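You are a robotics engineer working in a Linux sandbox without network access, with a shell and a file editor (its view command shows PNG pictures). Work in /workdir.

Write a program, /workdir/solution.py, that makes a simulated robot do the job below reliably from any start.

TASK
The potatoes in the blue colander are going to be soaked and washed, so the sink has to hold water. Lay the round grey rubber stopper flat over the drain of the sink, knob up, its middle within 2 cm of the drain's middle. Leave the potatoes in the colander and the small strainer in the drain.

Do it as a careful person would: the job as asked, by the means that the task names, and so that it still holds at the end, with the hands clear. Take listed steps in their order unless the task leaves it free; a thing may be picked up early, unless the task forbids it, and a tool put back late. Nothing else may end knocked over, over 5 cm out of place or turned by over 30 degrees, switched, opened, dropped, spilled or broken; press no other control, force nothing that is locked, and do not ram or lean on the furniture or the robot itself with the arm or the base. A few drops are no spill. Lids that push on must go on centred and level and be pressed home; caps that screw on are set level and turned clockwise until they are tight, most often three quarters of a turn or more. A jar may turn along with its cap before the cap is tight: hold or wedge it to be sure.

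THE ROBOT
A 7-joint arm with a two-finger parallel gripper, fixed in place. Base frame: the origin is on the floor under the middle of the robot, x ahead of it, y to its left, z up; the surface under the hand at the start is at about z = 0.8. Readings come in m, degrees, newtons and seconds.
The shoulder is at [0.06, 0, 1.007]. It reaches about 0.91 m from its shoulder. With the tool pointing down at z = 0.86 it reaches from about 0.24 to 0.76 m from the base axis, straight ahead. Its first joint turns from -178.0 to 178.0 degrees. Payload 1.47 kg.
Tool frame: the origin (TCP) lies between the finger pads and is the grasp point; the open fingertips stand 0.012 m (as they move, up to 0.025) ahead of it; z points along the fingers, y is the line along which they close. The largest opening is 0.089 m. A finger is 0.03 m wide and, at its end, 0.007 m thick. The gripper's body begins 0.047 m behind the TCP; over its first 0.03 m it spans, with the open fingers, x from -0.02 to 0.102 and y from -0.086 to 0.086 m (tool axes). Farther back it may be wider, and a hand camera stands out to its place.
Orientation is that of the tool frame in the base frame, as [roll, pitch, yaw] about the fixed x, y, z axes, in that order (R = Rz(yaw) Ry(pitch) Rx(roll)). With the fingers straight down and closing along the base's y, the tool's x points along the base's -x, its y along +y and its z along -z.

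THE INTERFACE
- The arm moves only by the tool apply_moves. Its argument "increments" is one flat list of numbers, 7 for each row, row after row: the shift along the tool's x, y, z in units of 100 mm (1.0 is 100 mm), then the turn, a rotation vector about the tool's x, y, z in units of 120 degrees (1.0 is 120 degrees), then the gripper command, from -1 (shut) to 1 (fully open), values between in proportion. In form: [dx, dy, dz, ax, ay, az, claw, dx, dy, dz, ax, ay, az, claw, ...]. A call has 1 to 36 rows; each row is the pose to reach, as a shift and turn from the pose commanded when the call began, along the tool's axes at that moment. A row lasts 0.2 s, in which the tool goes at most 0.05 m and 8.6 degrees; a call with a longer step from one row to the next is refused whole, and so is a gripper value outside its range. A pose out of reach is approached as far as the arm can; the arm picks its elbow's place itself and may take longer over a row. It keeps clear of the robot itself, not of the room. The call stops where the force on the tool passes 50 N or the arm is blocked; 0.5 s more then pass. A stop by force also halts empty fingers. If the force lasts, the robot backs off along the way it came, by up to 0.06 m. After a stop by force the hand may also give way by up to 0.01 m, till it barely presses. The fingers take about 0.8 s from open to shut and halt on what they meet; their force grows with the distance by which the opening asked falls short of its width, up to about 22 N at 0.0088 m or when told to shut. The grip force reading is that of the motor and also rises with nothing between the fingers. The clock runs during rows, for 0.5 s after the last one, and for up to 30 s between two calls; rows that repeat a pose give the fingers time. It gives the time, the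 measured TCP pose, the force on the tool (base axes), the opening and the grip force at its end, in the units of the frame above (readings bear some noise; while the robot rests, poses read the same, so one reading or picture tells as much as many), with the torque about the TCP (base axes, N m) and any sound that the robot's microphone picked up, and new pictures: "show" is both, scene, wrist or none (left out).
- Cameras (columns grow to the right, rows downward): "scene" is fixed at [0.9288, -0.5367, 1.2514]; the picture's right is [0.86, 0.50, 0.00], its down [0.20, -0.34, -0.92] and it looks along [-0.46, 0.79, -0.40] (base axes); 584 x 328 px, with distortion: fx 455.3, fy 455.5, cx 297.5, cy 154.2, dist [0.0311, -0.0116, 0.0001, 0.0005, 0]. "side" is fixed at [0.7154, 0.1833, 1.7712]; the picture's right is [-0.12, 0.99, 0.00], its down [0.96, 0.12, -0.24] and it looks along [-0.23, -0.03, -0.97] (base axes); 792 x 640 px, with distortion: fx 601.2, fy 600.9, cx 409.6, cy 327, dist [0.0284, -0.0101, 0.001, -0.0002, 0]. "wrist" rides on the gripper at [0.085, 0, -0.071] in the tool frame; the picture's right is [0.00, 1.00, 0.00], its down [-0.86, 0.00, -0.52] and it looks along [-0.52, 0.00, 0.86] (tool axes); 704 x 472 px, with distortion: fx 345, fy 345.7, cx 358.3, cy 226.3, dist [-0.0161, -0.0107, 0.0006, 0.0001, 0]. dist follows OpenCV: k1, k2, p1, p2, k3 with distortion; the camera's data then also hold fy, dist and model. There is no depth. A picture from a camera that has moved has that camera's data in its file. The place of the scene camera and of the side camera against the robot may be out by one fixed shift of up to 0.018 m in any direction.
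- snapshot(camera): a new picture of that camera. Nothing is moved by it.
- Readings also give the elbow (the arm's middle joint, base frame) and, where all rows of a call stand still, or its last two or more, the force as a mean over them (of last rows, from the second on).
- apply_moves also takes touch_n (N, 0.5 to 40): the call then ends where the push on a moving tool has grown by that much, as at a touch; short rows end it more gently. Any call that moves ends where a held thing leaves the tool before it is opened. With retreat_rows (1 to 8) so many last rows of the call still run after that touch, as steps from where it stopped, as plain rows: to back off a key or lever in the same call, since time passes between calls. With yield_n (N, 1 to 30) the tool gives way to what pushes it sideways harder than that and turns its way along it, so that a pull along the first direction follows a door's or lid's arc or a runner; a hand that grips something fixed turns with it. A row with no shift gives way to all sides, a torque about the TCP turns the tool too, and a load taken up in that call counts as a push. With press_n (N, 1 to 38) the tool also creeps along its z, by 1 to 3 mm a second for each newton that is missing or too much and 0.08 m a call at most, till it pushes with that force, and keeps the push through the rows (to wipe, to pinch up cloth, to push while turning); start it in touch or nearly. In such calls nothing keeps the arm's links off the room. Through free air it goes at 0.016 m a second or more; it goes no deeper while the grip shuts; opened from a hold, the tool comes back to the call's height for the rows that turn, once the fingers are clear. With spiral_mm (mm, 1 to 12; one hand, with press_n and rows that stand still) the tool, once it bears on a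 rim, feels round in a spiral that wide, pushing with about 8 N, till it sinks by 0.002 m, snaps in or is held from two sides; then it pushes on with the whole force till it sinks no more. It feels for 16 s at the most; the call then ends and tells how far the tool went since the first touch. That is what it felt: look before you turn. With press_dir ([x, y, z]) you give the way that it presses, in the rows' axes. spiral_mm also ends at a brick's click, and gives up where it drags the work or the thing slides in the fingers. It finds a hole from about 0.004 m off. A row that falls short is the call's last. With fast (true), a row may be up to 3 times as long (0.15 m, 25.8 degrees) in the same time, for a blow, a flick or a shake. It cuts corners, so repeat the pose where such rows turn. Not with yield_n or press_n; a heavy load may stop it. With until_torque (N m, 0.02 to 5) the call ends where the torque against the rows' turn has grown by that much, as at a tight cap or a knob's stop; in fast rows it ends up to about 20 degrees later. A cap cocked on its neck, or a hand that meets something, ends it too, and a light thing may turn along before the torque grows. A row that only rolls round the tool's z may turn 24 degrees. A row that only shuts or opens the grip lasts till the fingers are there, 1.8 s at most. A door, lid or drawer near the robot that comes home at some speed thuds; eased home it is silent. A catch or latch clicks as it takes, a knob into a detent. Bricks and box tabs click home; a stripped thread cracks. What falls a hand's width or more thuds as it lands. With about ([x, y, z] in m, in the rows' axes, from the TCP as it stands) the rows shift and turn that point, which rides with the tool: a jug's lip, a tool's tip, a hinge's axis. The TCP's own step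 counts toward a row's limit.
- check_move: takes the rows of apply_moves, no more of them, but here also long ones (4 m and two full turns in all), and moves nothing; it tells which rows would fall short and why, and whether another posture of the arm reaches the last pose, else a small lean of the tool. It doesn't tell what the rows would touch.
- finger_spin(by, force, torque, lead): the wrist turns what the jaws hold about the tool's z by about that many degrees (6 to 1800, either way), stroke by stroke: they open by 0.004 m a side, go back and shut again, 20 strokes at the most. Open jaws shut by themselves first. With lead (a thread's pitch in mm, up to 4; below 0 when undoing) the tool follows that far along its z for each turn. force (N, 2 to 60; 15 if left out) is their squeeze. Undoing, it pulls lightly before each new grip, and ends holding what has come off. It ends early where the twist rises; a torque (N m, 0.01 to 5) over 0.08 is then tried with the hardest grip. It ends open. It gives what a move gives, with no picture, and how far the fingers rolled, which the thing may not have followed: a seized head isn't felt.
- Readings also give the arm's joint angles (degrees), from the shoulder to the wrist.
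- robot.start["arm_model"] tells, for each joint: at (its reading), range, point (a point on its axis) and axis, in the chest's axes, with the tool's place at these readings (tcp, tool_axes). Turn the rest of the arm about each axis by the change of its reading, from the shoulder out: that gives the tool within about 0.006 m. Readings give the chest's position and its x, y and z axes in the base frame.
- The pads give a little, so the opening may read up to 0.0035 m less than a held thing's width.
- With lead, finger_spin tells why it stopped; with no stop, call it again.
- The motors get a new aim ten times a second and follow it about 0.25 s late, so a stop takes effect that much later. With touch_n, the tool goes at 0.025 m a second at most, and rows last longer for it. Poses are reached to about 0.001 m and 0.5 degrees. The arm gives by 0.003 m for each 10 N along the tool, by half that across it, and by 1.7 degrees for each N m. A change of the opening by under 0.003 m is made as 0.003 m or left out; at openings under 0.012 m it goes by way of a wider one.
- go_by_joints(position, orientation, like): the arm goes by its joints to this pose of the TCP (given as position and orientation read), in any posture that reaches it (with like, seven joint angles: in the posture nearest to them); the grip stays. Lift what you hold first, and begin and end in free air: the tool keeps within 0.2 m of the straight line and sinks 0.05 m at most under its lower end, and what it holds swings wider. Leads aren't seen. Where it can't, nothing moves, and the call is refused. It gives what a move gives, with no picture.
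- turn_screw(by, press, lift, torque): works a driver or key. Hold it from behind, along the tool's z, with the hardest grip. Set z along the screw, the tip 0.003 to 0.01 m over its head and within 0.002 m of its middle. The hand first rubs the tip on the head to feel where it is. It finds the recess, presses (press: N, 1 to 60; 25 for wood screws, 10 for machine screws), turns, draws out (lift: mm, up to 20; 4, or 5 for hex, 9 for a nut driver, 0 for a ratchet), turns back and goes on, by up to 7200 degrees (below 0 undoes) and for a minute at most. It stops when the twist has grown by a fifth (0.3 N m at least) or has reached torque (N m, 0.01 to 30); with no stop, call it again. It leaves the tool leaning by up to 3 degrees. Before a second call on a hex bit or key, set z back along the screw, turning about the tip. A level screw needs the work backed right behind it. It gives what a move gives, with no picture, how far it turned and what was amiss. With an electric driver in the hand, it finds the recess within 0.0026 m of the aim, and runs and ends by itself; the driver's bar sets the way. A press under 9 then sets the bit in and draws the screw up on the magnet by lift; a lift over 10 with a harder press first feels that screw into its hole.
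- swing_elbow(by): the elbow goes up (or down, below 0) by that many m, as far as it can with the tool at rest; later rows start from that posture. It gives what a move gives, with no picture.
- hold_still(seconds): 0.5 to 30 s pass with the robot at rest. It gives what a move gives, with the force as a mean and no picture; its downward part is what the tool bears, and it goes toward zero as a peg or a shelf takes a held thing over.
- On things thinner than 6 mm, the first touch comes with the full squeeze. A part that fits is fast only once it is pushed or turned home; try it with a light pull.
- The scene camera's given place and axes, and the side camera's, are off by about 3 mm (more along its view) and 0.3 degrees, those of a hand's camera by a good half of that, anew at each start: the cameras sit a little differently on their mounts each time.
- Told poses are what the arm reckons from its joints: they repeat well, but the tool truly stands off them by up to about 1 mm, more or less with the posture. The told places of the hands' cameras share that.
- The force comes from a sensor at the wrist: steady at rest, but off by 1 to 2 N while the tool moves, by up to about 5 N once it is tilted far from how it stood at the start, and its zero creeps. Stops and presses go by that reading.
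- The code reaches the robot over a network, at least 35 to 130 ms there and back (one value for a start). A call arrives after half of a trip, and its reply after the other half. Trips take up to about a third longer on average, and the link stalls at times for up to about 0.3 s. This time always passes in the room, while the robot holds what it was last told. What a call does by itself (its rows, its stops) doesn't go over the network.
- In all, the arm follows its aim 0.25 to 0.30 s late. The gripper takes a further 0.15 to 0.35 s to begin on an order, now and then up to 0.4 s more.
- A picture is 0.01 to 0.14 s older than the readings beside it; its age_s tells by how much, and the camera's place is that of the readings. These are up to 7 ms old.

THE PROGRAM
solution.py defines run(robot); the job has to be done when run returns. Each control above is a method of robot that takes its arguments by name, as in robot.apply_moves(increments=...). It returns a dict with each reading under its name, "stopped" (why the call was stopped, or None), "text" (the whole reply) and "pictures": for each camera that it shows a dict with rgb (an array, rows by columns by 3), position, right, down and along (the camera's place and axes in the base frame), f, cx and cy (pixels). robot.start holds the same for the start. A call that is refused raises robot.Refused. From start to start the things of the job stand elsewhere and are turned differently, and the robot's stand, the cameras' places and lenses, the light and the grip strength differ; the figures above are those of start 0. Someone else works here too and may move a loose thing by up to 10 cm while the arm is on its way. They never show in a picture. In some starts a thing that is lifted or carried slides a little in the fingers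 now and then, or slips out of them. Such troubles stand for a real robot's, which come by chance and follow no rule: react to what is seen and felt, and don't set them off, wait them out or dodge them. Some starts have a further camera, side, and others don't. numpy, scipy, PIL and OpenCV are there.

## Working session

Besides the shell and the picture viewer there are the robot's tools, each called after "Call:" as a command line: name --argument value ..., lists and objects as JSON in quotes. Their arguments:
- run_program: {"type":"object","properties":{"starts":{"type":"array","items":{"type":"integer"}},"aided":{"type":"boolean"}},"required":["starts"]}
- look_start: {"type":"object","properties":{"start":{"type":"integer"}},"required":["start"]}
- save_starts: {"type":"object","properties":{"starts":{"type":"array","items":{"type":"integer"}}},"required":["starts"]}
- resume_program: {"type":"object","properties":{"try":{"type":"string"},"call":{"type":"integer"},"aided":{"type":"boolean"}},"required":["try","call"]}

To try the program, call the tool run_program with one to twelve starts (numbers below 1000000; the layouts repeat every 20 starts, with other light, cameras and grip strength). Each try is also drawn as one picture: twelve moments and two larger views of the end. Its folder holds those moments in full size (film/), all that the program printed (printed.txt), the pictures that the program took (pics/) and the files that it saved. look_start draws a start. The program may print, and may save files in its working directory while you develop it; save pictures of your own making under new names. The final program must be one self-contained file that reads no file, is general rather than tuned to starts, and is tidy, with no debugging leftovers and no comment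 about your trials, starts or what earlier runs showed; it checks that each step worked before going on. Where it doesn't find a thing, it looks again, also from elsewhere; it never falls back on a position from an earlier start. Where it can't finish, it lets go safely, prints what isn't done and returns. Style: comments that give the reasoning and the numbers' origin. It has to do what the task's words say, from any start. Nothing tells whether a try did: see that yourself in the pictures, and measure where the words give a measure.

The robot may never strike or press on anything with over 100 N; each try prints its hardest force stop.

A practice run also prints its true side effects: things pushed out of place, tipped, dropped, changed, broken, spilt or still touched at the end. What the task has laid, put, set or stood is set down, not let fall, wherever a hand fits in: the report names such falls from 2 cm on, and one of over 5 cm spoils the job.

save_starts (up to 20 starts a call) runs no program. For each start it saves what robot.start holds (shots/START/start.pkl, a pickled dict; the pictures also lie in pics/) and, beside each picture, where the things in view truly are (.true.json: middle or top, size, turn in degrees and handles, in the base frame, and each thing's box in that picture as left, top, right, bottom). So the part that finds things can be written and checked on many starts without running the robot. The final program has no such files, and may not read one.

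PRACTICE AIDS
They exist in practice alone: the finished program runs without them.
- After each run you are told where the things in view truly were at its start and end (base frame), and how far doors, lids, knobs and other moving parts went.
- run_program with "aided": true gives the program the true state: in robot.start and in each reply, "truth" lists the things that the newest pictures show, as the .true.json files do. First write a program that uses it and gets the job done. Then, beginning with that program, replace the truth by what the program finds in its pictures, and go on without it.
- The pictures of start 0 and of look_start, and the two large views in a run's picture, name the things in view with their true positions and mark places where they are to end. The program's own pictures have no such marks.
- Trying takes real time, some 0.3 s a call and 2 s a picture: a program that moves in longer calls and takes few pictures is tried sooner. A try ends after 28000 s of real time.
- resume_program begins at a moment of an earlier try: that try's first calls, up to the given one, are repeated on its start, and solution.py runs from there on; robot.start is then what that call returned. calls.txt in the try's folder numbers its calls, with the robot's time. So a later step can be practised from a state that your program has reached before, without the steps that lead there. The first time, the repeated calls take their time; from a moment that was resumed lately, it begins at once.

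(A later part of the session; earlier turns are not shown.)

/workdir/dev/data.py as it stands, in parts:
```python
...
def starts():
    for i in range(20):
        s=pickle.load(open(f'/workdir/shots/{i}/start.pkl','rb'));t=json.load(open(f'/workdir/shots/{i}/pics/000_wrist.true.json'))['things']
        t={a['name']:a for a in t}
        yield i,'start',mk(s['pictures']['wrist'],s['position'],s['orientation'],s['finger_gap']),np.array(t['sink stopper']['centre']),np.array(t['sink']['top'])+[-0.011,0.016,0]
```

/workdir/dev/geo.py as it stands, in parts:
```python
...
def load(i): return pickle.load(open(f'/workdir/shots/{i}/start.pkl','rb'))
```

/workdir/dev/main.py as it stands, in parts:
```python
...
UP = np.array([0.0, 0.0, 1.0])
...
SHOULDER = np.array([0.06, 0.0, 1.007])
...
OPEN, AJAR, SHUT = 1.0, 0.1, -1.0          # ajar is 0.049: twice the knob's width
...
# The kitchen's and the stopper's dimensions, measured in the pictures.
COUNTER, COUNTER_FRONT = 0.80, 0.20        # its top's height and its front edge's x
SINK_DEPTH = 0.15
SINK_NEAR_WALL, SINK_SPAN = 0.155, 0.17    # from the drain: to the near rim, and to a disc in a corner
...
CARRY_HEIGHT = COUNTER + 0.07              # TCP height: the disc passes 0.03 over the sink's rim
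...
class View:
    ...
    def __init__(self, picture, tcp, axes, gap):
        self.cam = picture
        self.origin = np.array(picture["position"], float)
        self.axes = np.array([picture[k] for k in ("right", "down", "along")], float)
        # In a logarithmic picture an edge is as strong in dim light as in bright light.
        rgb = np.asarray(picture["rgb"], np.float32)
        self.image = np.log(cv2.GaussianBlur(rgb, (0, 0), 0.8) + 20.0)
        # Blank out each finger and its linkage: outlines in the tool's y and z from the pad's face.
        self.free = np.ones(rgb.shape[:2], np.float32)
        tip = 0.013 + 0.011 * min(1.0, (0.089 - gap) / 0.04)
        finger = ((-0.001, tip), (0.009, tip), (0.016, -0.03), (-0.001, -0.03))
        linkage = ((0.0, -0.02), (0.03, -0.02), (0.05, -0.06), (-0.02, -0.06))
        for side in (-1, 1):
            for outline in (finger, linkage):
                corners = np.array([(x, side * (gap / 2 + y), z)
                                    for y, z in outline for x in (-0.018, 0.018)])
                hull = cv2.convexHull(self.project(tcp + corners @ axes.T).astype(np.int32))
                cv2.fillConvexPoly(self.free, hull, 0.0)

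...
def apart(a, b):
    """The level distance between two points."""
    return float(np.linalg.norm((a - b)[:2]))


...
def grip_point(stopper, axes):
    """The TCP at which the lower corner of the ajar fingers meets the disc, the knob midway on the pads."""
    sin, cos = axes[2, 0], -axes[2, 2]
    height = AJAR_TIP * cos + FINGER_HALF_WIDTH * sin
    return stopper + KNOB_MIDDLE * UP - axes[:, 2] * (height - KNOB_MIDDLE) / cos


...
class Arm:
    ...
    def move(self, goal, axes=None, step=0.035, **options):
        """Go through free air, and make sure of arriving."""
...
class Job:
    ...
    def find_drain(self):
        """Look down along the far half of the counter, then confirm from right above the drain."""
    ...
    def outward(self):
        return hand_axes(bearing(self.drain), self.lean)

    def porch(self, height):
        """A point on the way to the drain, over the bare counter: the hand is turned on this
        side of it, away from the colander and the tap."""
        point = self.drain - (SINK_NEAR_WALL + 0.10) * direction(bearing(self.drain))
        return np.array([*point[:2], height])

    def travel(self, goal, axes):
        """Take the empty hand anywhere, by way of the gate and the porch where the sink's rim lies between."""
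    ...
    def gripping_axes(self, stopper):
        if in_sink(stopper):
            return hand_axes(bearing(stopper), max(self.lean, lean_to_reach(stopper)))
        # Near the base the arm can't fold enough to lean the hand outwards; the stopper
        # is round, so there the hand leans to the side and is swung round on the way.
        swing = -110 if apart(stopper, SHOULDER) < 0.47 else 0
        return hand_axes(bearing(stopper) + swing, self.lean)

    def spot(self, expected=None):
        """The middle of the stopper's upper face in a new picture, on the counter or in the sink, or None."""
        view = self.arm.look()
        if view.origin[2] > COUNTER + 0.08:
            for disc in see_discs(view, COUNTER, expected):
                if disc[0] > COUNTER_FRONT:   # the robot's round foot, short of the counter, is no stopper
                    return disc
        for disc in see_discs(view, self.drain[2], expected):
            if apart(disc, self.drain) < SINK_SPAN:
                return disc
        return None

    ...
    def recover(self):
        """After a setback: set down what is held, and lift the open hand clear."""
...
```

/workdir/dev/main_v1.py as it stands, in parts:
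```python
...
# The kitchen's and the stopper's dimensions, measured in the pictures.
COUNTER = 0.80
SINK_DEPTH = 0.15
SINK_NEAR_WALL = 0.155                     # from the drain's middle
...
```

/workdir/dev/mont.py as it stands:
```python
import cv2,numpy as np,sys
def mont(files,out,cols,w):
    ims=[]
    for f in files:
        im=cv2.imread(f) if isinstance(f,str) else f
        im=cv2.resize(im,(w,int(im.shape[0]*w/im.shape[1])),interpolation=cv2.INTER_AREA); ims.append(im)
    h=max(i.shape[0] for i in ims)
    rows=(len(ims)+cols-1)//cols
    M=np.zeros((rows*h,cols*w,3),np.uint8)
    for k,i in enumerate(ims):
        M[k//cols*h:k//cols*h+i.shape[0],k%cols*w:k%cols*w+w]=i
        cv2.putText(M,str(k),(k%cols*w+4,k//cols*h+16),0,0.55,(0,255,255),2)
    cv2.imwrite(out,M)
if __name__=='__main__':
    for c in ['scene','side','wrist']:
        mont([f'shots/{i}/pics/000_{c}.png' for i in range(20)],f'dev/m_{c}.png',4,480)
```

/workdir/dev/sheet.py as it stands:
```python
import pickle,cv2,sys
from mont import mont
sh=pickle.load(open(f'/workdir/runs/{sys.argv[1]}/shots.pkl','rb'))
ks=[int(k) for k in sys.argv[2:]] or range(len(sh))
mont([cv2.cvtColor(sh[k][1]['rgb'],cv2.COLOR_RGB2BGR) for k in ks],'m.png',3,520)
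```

```bash
cd /workdir; grep -B4 -A8 "left the t\|held thing" runs/008_start4/log.txt | sed 's/ q \[[^]]*\]//' | cut -c1-190 | head -16;  grep -B3 -A6 "held thing" runs/004_start6/log.txt | sed 's/ q \[[^]]*\]//' | cut -c1-190; grep -B3 -A1 "touch_n': 4" runs/008_start2/log.txt | cut -c1-150
```

```text
  look 5 [0.339, 0.048, 0.813] tilt 0
  spot [0.3379, 0.0462, 0.7996] drain [0.8057, 0.1299, 0.643]
t32 mv [0.339, 0.0499, 0.8345] [0.339, 0.0499, 0.8344] F [-0.3, 0.1, -0.4] gap 0.0169  
t33 mv [0.339, 0.0499, 0.87] [0.3386, 0.0492, 0.8704] F [-0.4, 0.2, -1.0] gap 0.0166  
t37 mv [0.5545, 0.0862, 0.87] [0.555, 0.0876, 0.8699] F [-0.1, 0.2, -0.3] gap 0.0  stopped in row 17: the held thing left the tool; the commanded pose is
t39 mv [0.555, 0.0876, 0.8699] [0.5548, 0.0876, 0.8697] F [-0.2, 0.0, -0.2] gap 0.0482  
t41 mv [0.5548, 0.0876, 0.8997] [0.5545, 0.0876, 0.8997] F [-0.1, 0.4, -0.6] gap 0.0482  
t42 mv [0.5545, 0.0876, 0.96] [0.5545, 0.0876, 0.9611] F [-0.1, -0.2, -0.7] gap 0.0482  
t44 mv [0.5545, 0.0876, 0.9611] [0.5546, 0.0877, 0.9599] F [-0.2, 0.0, -0.6] gap 0.0886  
  look 6 [0.529, 0.087, 0.813] tilt 0
  spot [0.5321, 0.0886, 0.8021] drain [0.8057, 0.1299, 0.643]
t45 mv [0.5321, 0.0886, 0.97] [0.5322, 0.0882, 0.9704] F [0.1, 0.1, -0.3] gap 0.0886  
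  look 7 [0.529, 0.087, 0.813] tilt 0
  spot [0.3782, 0.1434, 0.8036] drain [0.804, 0.1777, 0.647]
t30 mv [0.3784, 0.1443, 0.8353] [0.3783, 0.1442, 0.8353] F [0.2, -0.1, -0.1] gap 0.0165  
t32 mv [0.3783, 0.1442, 0.87] [0.3785, 0.1445, 0.8698] F [0.1, -0.1, -0.6] gap 0.0165  
t35 mv [0.5559, 0.1184, 0.87] [0.5456, 0.1199, 0.8702] F [-0.2, 0.0, 0.0] gap 0.0  stopped in row 15: the held thing left the tool; the commanded pose is
t38 mv [0.5456, 0.1199, 0.8702] [0.5455, 0.12, 0.8703] F [0.0, 0.0, 0.2] gap 0.0487  
t39 mv [0.5455, 0.12, 0.9003] [0.5458, 0.1205, 0.9006] F [0.0, 0.0, 0.1] gap 0.0487  
t41 mv [0.5458, 0.1205, 0.96] [0.546, 0.1199, 0.9604] F [0.1, -0.1, 0.0] gap 0.0487  
t43 mv [0.546, 0.1199, 0.9604] [0.546, 0.1198, 0.9602] F [0.2, -0.1, 0.1] gap 0.0888  
  look 6 [0.503, 0.128, 0.813] tilt 0
  spot [0.5059, 0.1286, 0.8071] drain [0.804, 0.1777, 0.647]
t173 mv [0.8636, 0.1667, 0.6834] [0.8641, 0.1664, 0.6839] F [0.9, -1.7, -0.2] gap 0.016 q [11, 92, 2, 25, -3, 33, 1]  
t174 mv [0.8641, 0.1664, 0.7189] [0.8639, 0.1669, 0.7188] F [0.6, -0.9, -1.2] gap 0.016 q [11, 81, 2, 40, -3, 29, 2]  
t176 mv [0.7975, 0.177, 0.7191] [0.7969, 0.177, 0.7186] F [0.6, -1.2, -1.3] gap 0.016 q [12, 62, 1, 76, -4, 12, 3]  
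t181 mv [0.7969, 0.177, 0.6636] [0.7979, 0.1773, 0.684] F [0.3, -1.3, -0.2] gap 0.016 q [12, 67, 1, 73, -4, 10, 3] {'touch_n': 4.0} stopped in row 21:
t183 mv [0.7979, 0.1773, 0.684] [0.7979, 0.1773, 0.684] F [0.3, -1.3, -0.3] gap 0.0488 q [12, 67, 1, 73, -4, 10, 3]  
```

```bash
cd /workdir/dev; grep -n "look" ../runs/008_start8/log.txt | sed -n 12,22p; python3 sheet.py 008_start8 16 17 18 19 20 21
```

```text
46:  look 11 [0.564, 0.282, 0.813] tilt 0
55:  look 12 [0.638, 0.215, 0.818] tilt 0
59:  look 13 [0.638, 0.215, 0.818] tilt 0
63:  look 14 [0.638, 0.215, 0.818] tilt 0
67:  look 15 [0.638, 0.215, 0.818] tilt 0
70:  look 16 [0.638, 0.215, 0.818] tilt 0
73:  look 17 [0.638, 0.215, 0.818] tilt 0
78:  look 18 [0.638, 0.215, 0.818] tilt 0
87:  look 19 [0.733, 0.267, 0.664] tilt 168
91:  look 20 [0.733, 0.267, 0.664] tilt 168
95:  look 21 [0.733, 0.267, 0.664] tilt 168
```

View /workdir/dev/m.png

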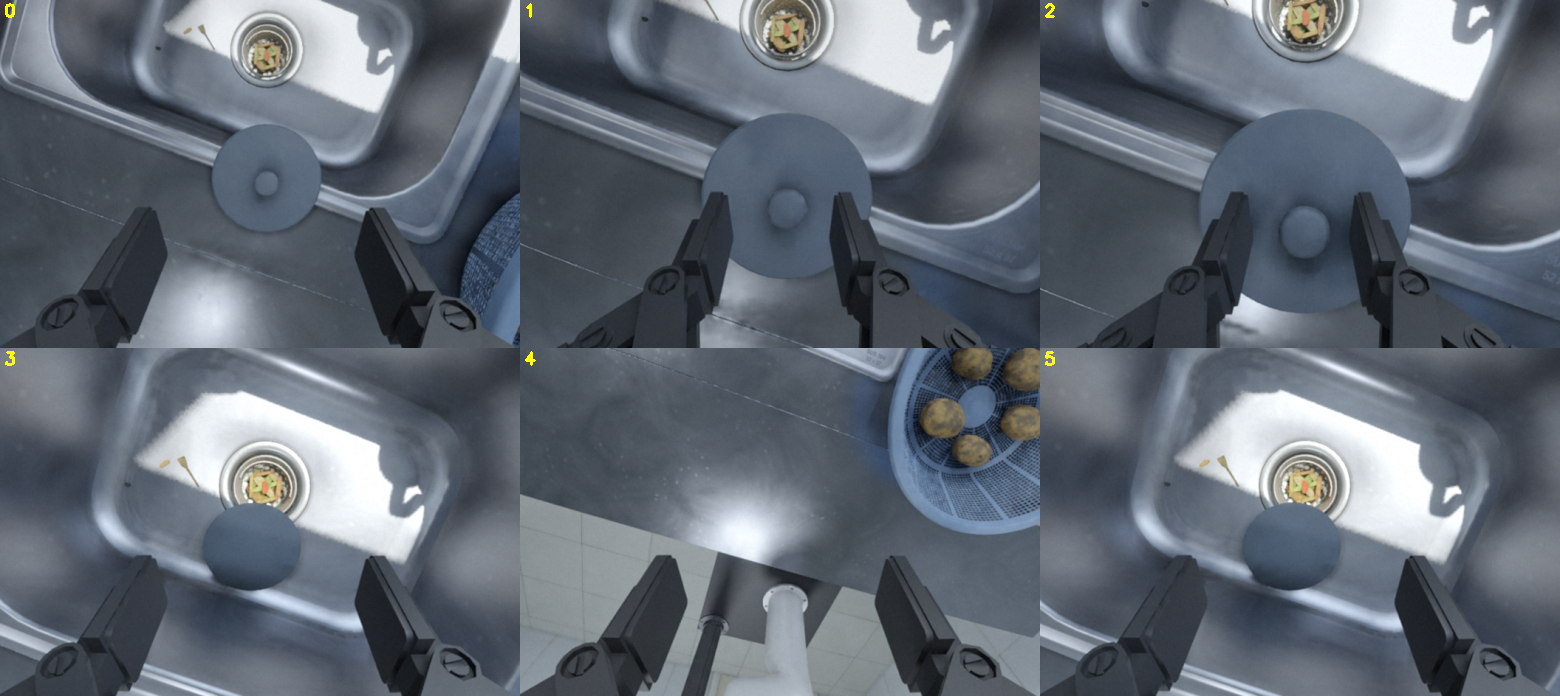

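```bash
cd /workdir/dev; python3 - <<'E'
import pickle,numpy as np
S=[pickle.load(open(f'/workdir/shots/{i}/start.pkl','rb')) for i in range(20)]
print([k for k in S[0]])
k=[k for k in S[0] if 'chest' in k]
print({str(np.round(s[k[0]],3)) for s in S})
print(np.round([s['position'] for s in S],2).min(0),np.round([s['position'] for s in S],2).max(0))
s=open('main.py').read()
def rep(a,b):
    global s
    assert s.count(a)==1,(s.count(a),a)
    s=s.replace(a,b)
rep('''COUNTER, COUNTER_FRONT = 0.80, 0.20        # its top's height and its front edge's x
''','''COUNTER = 0.80
''')
rep('''                if disc[0] > COUNTER_FRONT:   # the robot's round foot, short of the counter, is no stopper
''','''                if apart(disc, SHOULDER) > 0.12:   # anything nearer is the robot's own round foot
''')
open('main.py','w').write(s)
E
sed -n 1,42p main.py; sed -n 212,400p main.py
```

```text
['stopped', 'text', 't', 'position', 'orientation', 'contact_force', 'ft_torque', 'finger_gap', 'grip_force', 'joint angles', 'elbow', 'chest position', 'chest axes', 'pictures', 'arm_model']
{'[-0.     0.     1.007]', '[ 0.    -0.     1.007]', '[-0.    -0.     1.007]', '[0.    0.    1.007]'}
[ 0.26 -0.21  1.  ] [0.51 0.4  1.11]
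"""Lay the rubber stopper over the drain of the sink.

The drain's ring and the stopper are both level circles of known size, so one wrist
picture gives the place of either. The drain lies beyond the reach of an upright hand:
the knob is therefore gripped with the hand already leaning as it has to in the sink,
and the stopper stays level all the way. Lengths are in m, angles in degrees.
"""
from collections import namedtuple
from contextlib import suppress

import cv2
import numpy as np
from scipy import ndimage
from scipy.spatial.transform import Rotation

UP = np.array([0.0, 0.0, 1.0])

# The robot, from its description and its arm model.
SHOULDER = np.array([0.06, 0.0, 1.007])
WRIST_BEHIND, WRIST_ASIDE = 0.247, 0.076   # wrist point from the TCP, along and across the tool
WRIST_REACH = 0.638                        # 0.649 with a straight elbow, less a margin
FINGER_HALF_WIDTH = 0.015
OPEN, AJAR, SHUT = 1.0, 0.1, -1.0          # ajar is 0.049: twice the knob's width
AJAR_TIP = 0.023                           # the fingertips' lead on the TCP when ajar

# The kitchen's and the stopper's dimensions, measured in the pictures.
COUNTER = 0.80
SINK_DEPTH = 0.15
SINK_NEAR_WALL, SINK_SPAN = 0.155, 0.17    # from the drain: to the near rim, and to a disc in a corner
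DRAIN_RADIUS = 0.058
DISC_RADIUS, DISC_THICKNESS = 0.057, 0.003
KNOB_RADIUS, KNOB_MIDDLE, KNOB_TOP = 0.011, 0.018, 0.023   # heights above the disc's face

CARRY_HEIGHT = COUNTER + 0.07              # TCP height: the disc passes 0.03 over the sink's rim
TOLERANCE = 0.010                          # half of what the task allows; the rest is for the camera
ATTEMPTS = 8

Circle = namedtuple("Circle", "centre support clutter")


class Setback(Exception):
    """A step didn't work; the job goes on from a fresh look."""
# ---------------------------------------------------------------- moving

def bearing(point):
    return np.degrees(np.arctan2(point[1] - SHOULDER[1], point[0] - SHOULDER[0]))


def direction(heading):
    return np.array([np.cos(np.radians(heading)), np.sin(np.radians(heading)), 0.0])


def apart(a, b):
    """The level distance between two points."""
    return float(np.linalg.norm((a - b)[:2]))


def in_sink(point):
    return point[2] < COUNTER - 0.03


def hand_axes(heading, lean):
    """A hand whose fingertips lean towards the heading. The camera is on that side too, so
    it rises with the lean and looks nearly straight down, and the fingers close level."""
    cos, sin = np.cos(np.radians(lean)), np.sin(np.radians(lean))
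    x, z = direction(heading) * cos + UP * sin, direction(heading) * sin - UP * cos
    return np.column_stack([x, np.cross(z, x), z])


def grip_point(stopper, axes):
    """The TCP at which the lower corner of the ajar fingers meets the disc, the knob midway on the pads."""
    sin, cos = axes[2, 0], -axes[2, 2]
    height = AJAR_TIP * cos + FINGER_HALF_WIDTH * sin
    return stopper + KNOB_MIDDLE * UP - axes[:, 2] * (height - KNOB_MIDDLE) / cos


def lean_to_reach(point):
    """The least lean that reaches a stopper there. From 20 on, the camera looks well down on
    the work; over 30, the wrist would come down onto the counter."""
    for lean in range(20, 31):
        axes = hand_axes(bearing(point), lean)
        wrist = grip_point(point, axes) - WRIST_BEHIND * axes[:, 2] - WRIST_ASIDE * axes[:, 0]
        if np.linalg.norm(wrist - SHOULDER) < WRIST_REACH:
            break
    return lean


class Arm:
    """The robot, moved by poses in the base frame."""

    def __init__(self, robot):
        self.robot = robot
        self.reading = robot.start
        self.claw = OPEN
        self.view = None

    @property
    def tcp(self):
        return np.array(self.reading["position"], float)

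    @property
    def axes(self):
        return Rotation.from_euler("xyz", self.reading["orientation"], degrees=True).as_matrix()

    @property
    def holding(self):
        # The knob, 0.023 wide, squashes to about 0.016; empty fingers shut to nothing.
        return self.claw == SHUT and 0.008 < self.reading["finger_gap"] < 0.030

    def look(self):
        picture = self.robot.snapshot(camera="wrist")["pictures"]["wrist"]
        self.view = View(picture, self.tcp, self.axes, self.reading["finger_gap"])
        return self.view

    def _line(self, goal, axes, step, rest, **options):
        """One call along a straight line; of a long line, as much as a call holds."""
        shift = self.axes.T @ (goal - self.tcp)
        turn = Rotation.from_matrix(self.axes.T @ axes).as_rotvec(degrees=True)
        count = int(max(1, np.ceil(np.linalg.norm(shift) / step), np.ceil(np.linalg.norm(turn) / 7.0)))
        shares = ([k / count for k in range(1, count + 1)] + [1.0] * rest)[:36]
        rows = [[*(shift * share / 0.1), *(turn * share / 120.0), self.claw] for share in shares]
        try:
            self.reading = self.robot.apply_moves(increments=np.ravel(rows).tolist(), **options)
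        except self.robot.Refused as refusal:
            raise Setback(f"a move was refused: {refusal}") from refusal
        return shares[-1] == 1.0

    def move(self, goal, axes=None, step=0.035, **options):
        """Go through free air, and make sure of arriving."""
        axes = self.axes if axes is None else axes
        for _ in range(3):
            whole = self._line(goal, axes, step, 1, **options)
            if self.reading["stopped"]:
                raise Setback("a move was stopped: " + str(self.reading["stopped"]))
            if whole and np.linalg.norm(self.tcp - goal) < 0.004:
                return
        raise Setback("a pose is out of reach")

    def feel_down(self, depth, force):
        """Sink slowly by at most this depth; tell whether something bore the hand up."""
        self._line(self.tcp - depth * UP, self.axes, 0.002, 1, touch_n=force)
        return bool(self.reading["stopped"])

    def set_claw(self, claw):
        self.claw = claw
        self._line(self.tcp, self.axes, 1.0, 4)

    def unfold(self, goal, axes):
        """Go to a high pose with the elbow on top, where it stays clear of everything on the counter."""
        self.move(np.array([*self.tcp[:2], max(self.tcp[2], COUNTER + 0.35)]))
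        angles = Rotation.from_matrix(axes).as_euler("xyz", degrees=True)
        try:
            self.reading = self.robot.go_by_joints(position=goal.tolist(), orientation=angles.tolist(),
                                                   like=[float(bearing(goal)), 0, 0, 90, 0, 90, 0])
        except self.robot.Refused:
            self.move(goal, axes)


# ---------------------------------------------------------------- the job

class Job:
    def __init__(self, robot):
        self.arm = Arm(robot)
        self.drain = None
        self.lean = 24

    # The drain

    def find_drain(self):
        """Look down along the far half of the counter, then confirm from right above the drain."""
        arm = self.arm
        start = np.array([0.49, 0.15, COUNTER + 0.40])
        arm.unfold(start, hand_axes(bearing(start), 0))
        # At x = 0.65 and 0.22 over the counter the hand is above the colander and short of the tap.
        for y in (0.15, 0.32, 0.0, -0.2, 0.15):
            post = np.array([0.65 - 0.2 * abs(y - 0.15), y, COUNTER + 0.22])
            arm.move(post, hand_axes(bearing(post), self.lean))
            rough = see_drain(arm.look(), COUNTER - SINK_DEPTH)
            if rough is None:
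                continue
            arm.move(self.gate(rough), hand_axes(bearing(rough), self.lean))
            close = see_drain(arm.look(), rough[2])
            if close is not None and apart(close, rough) < 0.015:
                self.drain = close
                self.lean = lean_to_reach(close)
                return
            arm.move(post)
        raise Setback("the drain was not found")

    @staticmethod
    def gate(point):
        """Where the hand enters the sink for a point on its floor: the camera looks down on the
        point, and stays under and short of the spout (0.24 over the counter)."""
        return np.array([*(point - 0.04 * direction(bearing(point)))[:2], CARRY_HEIGHT])

    def past_rim(self, point):
        return point[0] > self.drain[0] - SINK_NEAR_WALL

    def outward(self):
        return hand_axes(bearing(self.drain), self.lean)

    def porch(self, height):
        """A point on the way to the drain, over the bare counter: the hand is turned on this
        side of it, away from the colander and the tap."""
        point = self.drain - (SINK_NEAR_WALL + 0.10) * direction(bearing(self.drain))
        return np.array([*point[:2], height])

    def travel(self, goal, axes):
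        """Take the empty hand anywhere, by way of the gate and the porch where the sink's rim lies between."""
        arm = self.arm
        if self.past_rim(arm.tcp) != self.past_rim(goal):
            if arm.tcp[2] < CARRY_HEIGHT - 0.01:
                self.rise()
            arm.move(self.porch(COUNTER + 0.16), self.outward())
        arm.move(goal, axes)

    def rise(self):
        """Draw the fingers off upwards and out of the sink."""
        arm = self.arm
        arm.move(arm.tcp + 0.03 * UP, step=0.015)
        if self.past_rim(arm.tcp):
            arm.move(self.gate(self.drain), self.outward())
        elif arm.tcp[2] < COUNTER + 0.16:
            arm.move(np.array([*arm.tcp[:2], COUNTER + 0.16]))

    # The stopper

    def gripping_axes(self, stopper):
        if in_sink(stopper):
            return hand_axes(bearing(stopper), max(self.lean, lean_to_reach(stopper)))
        # Near the base the arm can't fold enough to lean the hand outwards; the stopper
```

```bash
cd /workdir; (cat dev/main.py; cat <<'E'

def run(robot):
    job=Job(robot);job.find_drain();arm=job.arm
    for x,y in ((0.22,0.0),(0.21,0.06),(0.21,0.2),(0.23,-0.1),(0.3,0.5),(0.5,0.45)):
        s=np.array([x,y,0.803])
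        try:
            job.travel(np.array([x,y,0.97]),job.gripping_axes(s));arm.claw=AJAR
            arm.move(grip_point(s,arm.axes)+0.01*UP,touch_n=10.0)
            a=arm.axes;arm.move(np.array([x,y,CARRY_HEIGHT]));q=[round(v) for v in arm.reading['joint angles']]
            arm.move(job.porch(CARRY_HEIGHT),job.outward(),0.02);print(x,y,'ok',q,[round(v) for v in arm.reading['joint angles']])
        except Setback as e: print(x,y,e,np.round(arm.tcp,3))
        job.recover()
E
) > solution.py
```

```text
(no output)
```

Call:
run_program --starts '[8]' --aided true

```text
start 8: the program ran to its end; ended at 145 s after 55 calls; force stops 0; side effects: none; picture: runs/009_start8/film.png
truly, at the start (base frame, m): sink stopper middle [0.46, 0.253, 0.813], turned 180.0 degrees; sink top [0.811, 0.264, 0.65], turned -90.0 degrees; potato middle [0.611, -0.087, 0.831], turned -90.0 degrees; blue colander middle [0.651, -0.146, 0.86], turned -90.0 degrees; potato middle [0.584, -0.17, 0.827], turned -90.0 degrees; potato middle [0.702, -0.086, 0.826], turned -89.0 degrees
truly, at the end (base frame, m): sink stopper middle [0.533, 0.31, 0.813], turned 179.0 degrees; sink top [0.811, 0.264, 0.65], turned -90.0 degrees; potato middle [0.611, -0.087, 0.831], turned -90.0 degrees; potato middle [0.702, -0.086, 0.826], turned -89.0 degrees; blue colander middle [0.651, -0.146, 0.86], turned -90.0 degrees; potato middle [0.584, -0.17, 0.827], turned -90.0 degrees; potato peel middle [0.79, 0.265, 0.619], turned 125.0 degrees; potato middle [0.722, -0.173, 0.832], turned -90.0 degrees; onion scrap middle [0.789, 0.285, 0.616], turned 59.0 degrees; onion scrap middle [0.807, 0.259, 0.622], turned -167.0 degrees; strainer bail middle [0.825,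 0.277, 0.638], turned to -0.0 degrees (shut 0.0, open 180.0); carrot scrap middle [0.804, 0.276, 0.622], turned -163.0 degrees; potato peel middle [0.788, 0.273, 0.61], turned -72.0 degrees; potato peel middle [0.799, 0.295, 0.622], turned -163.0 degrees; leek scrap middle [0.803, 0.278, 0.619], turned 128.0 degrees; onion scrap middle [0.802, 0.261, 0.613], turned -12.0 degrees
truly, parts that move: tap spout turns from -35 (shut) to 35 (open) degrees: 0 at the start, 0 to 0 on the way, 0 at the end; tap lever turns from 0 (shut) to 28 (open) degrees: 0 at the start, 0 to 0 on the way, 0 at the end; mixer ring turns from 60 (shut) to -30 (open) degrees: 12 at the start, 12 to 12 on the way, 12 at the end; strainer bail turns from 0 (shut) to 180 (open) degrees: -0 at the start, -0 to -0 on the way, -0 at the end; right sink cupboard door turns from 0 (shut) to 108 (open) degrees: 0 at the start, 0 to 0 on the way, 0 at the end; top right unit drawer slides from 0 (shut) to 273 (open) mm: 0 at the start, 0 to 0 on the way, 0 at the end; left sink cupboard door turns from 0 (shut) to 108 (open) degrees: 0 at the start, 0 to 0 on the way, 0 at the end; turntable tray turns from 0 (shut) to 360 (open) degrees: -0 at the start, -0 to -0 on the way, -0 at the end
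0.22 0.0 ok [10, -51, 15, 172, -7, 73, 131] [8, 10, 12, 132, -6, 16, 4]
0.21 0.06 ok [13, -59, 36, 172, 11, 73, 114] [-11, 11, 30, 131, -17, 17, 13]
0.21 0.2 ok [19, -39, 51, 159, 10, 60, 110] [-11, 11, 31, 132, -17, 16, 13]
0.23 -0.1 ok [-21, -39, 10, 167, -13, 67, 133] [0, 10, 20, 132, -10, 16, 8]
0.3 0.5 ok [28, 15, 36, 128, -23, 18, 17] [1, 10, 19, 132, -9, 16, 6]
0.5 0.45 ok [20, 26, 26, 110, -25, 25, 17] [-1, 10, 21, 132, -11, 16, 9]
```

```bash
cd /workdir; cp dev/main.py solution.py; python3 -c "import solution"; grep -n -i "trial\|start [0-9]\|debug\|open(" solution.py; wc -l solution.py; awk 'length>120' solution.py | wc -l
```

```text
151:    trials = np.stack(np.meshgrid(shifts, shifts, radius + shifts), -1).reshape(-1, 3)
153:    circle = trials[widened[crossings(trials), columns].mean(1).argmax()]
549 solution.py
0
```

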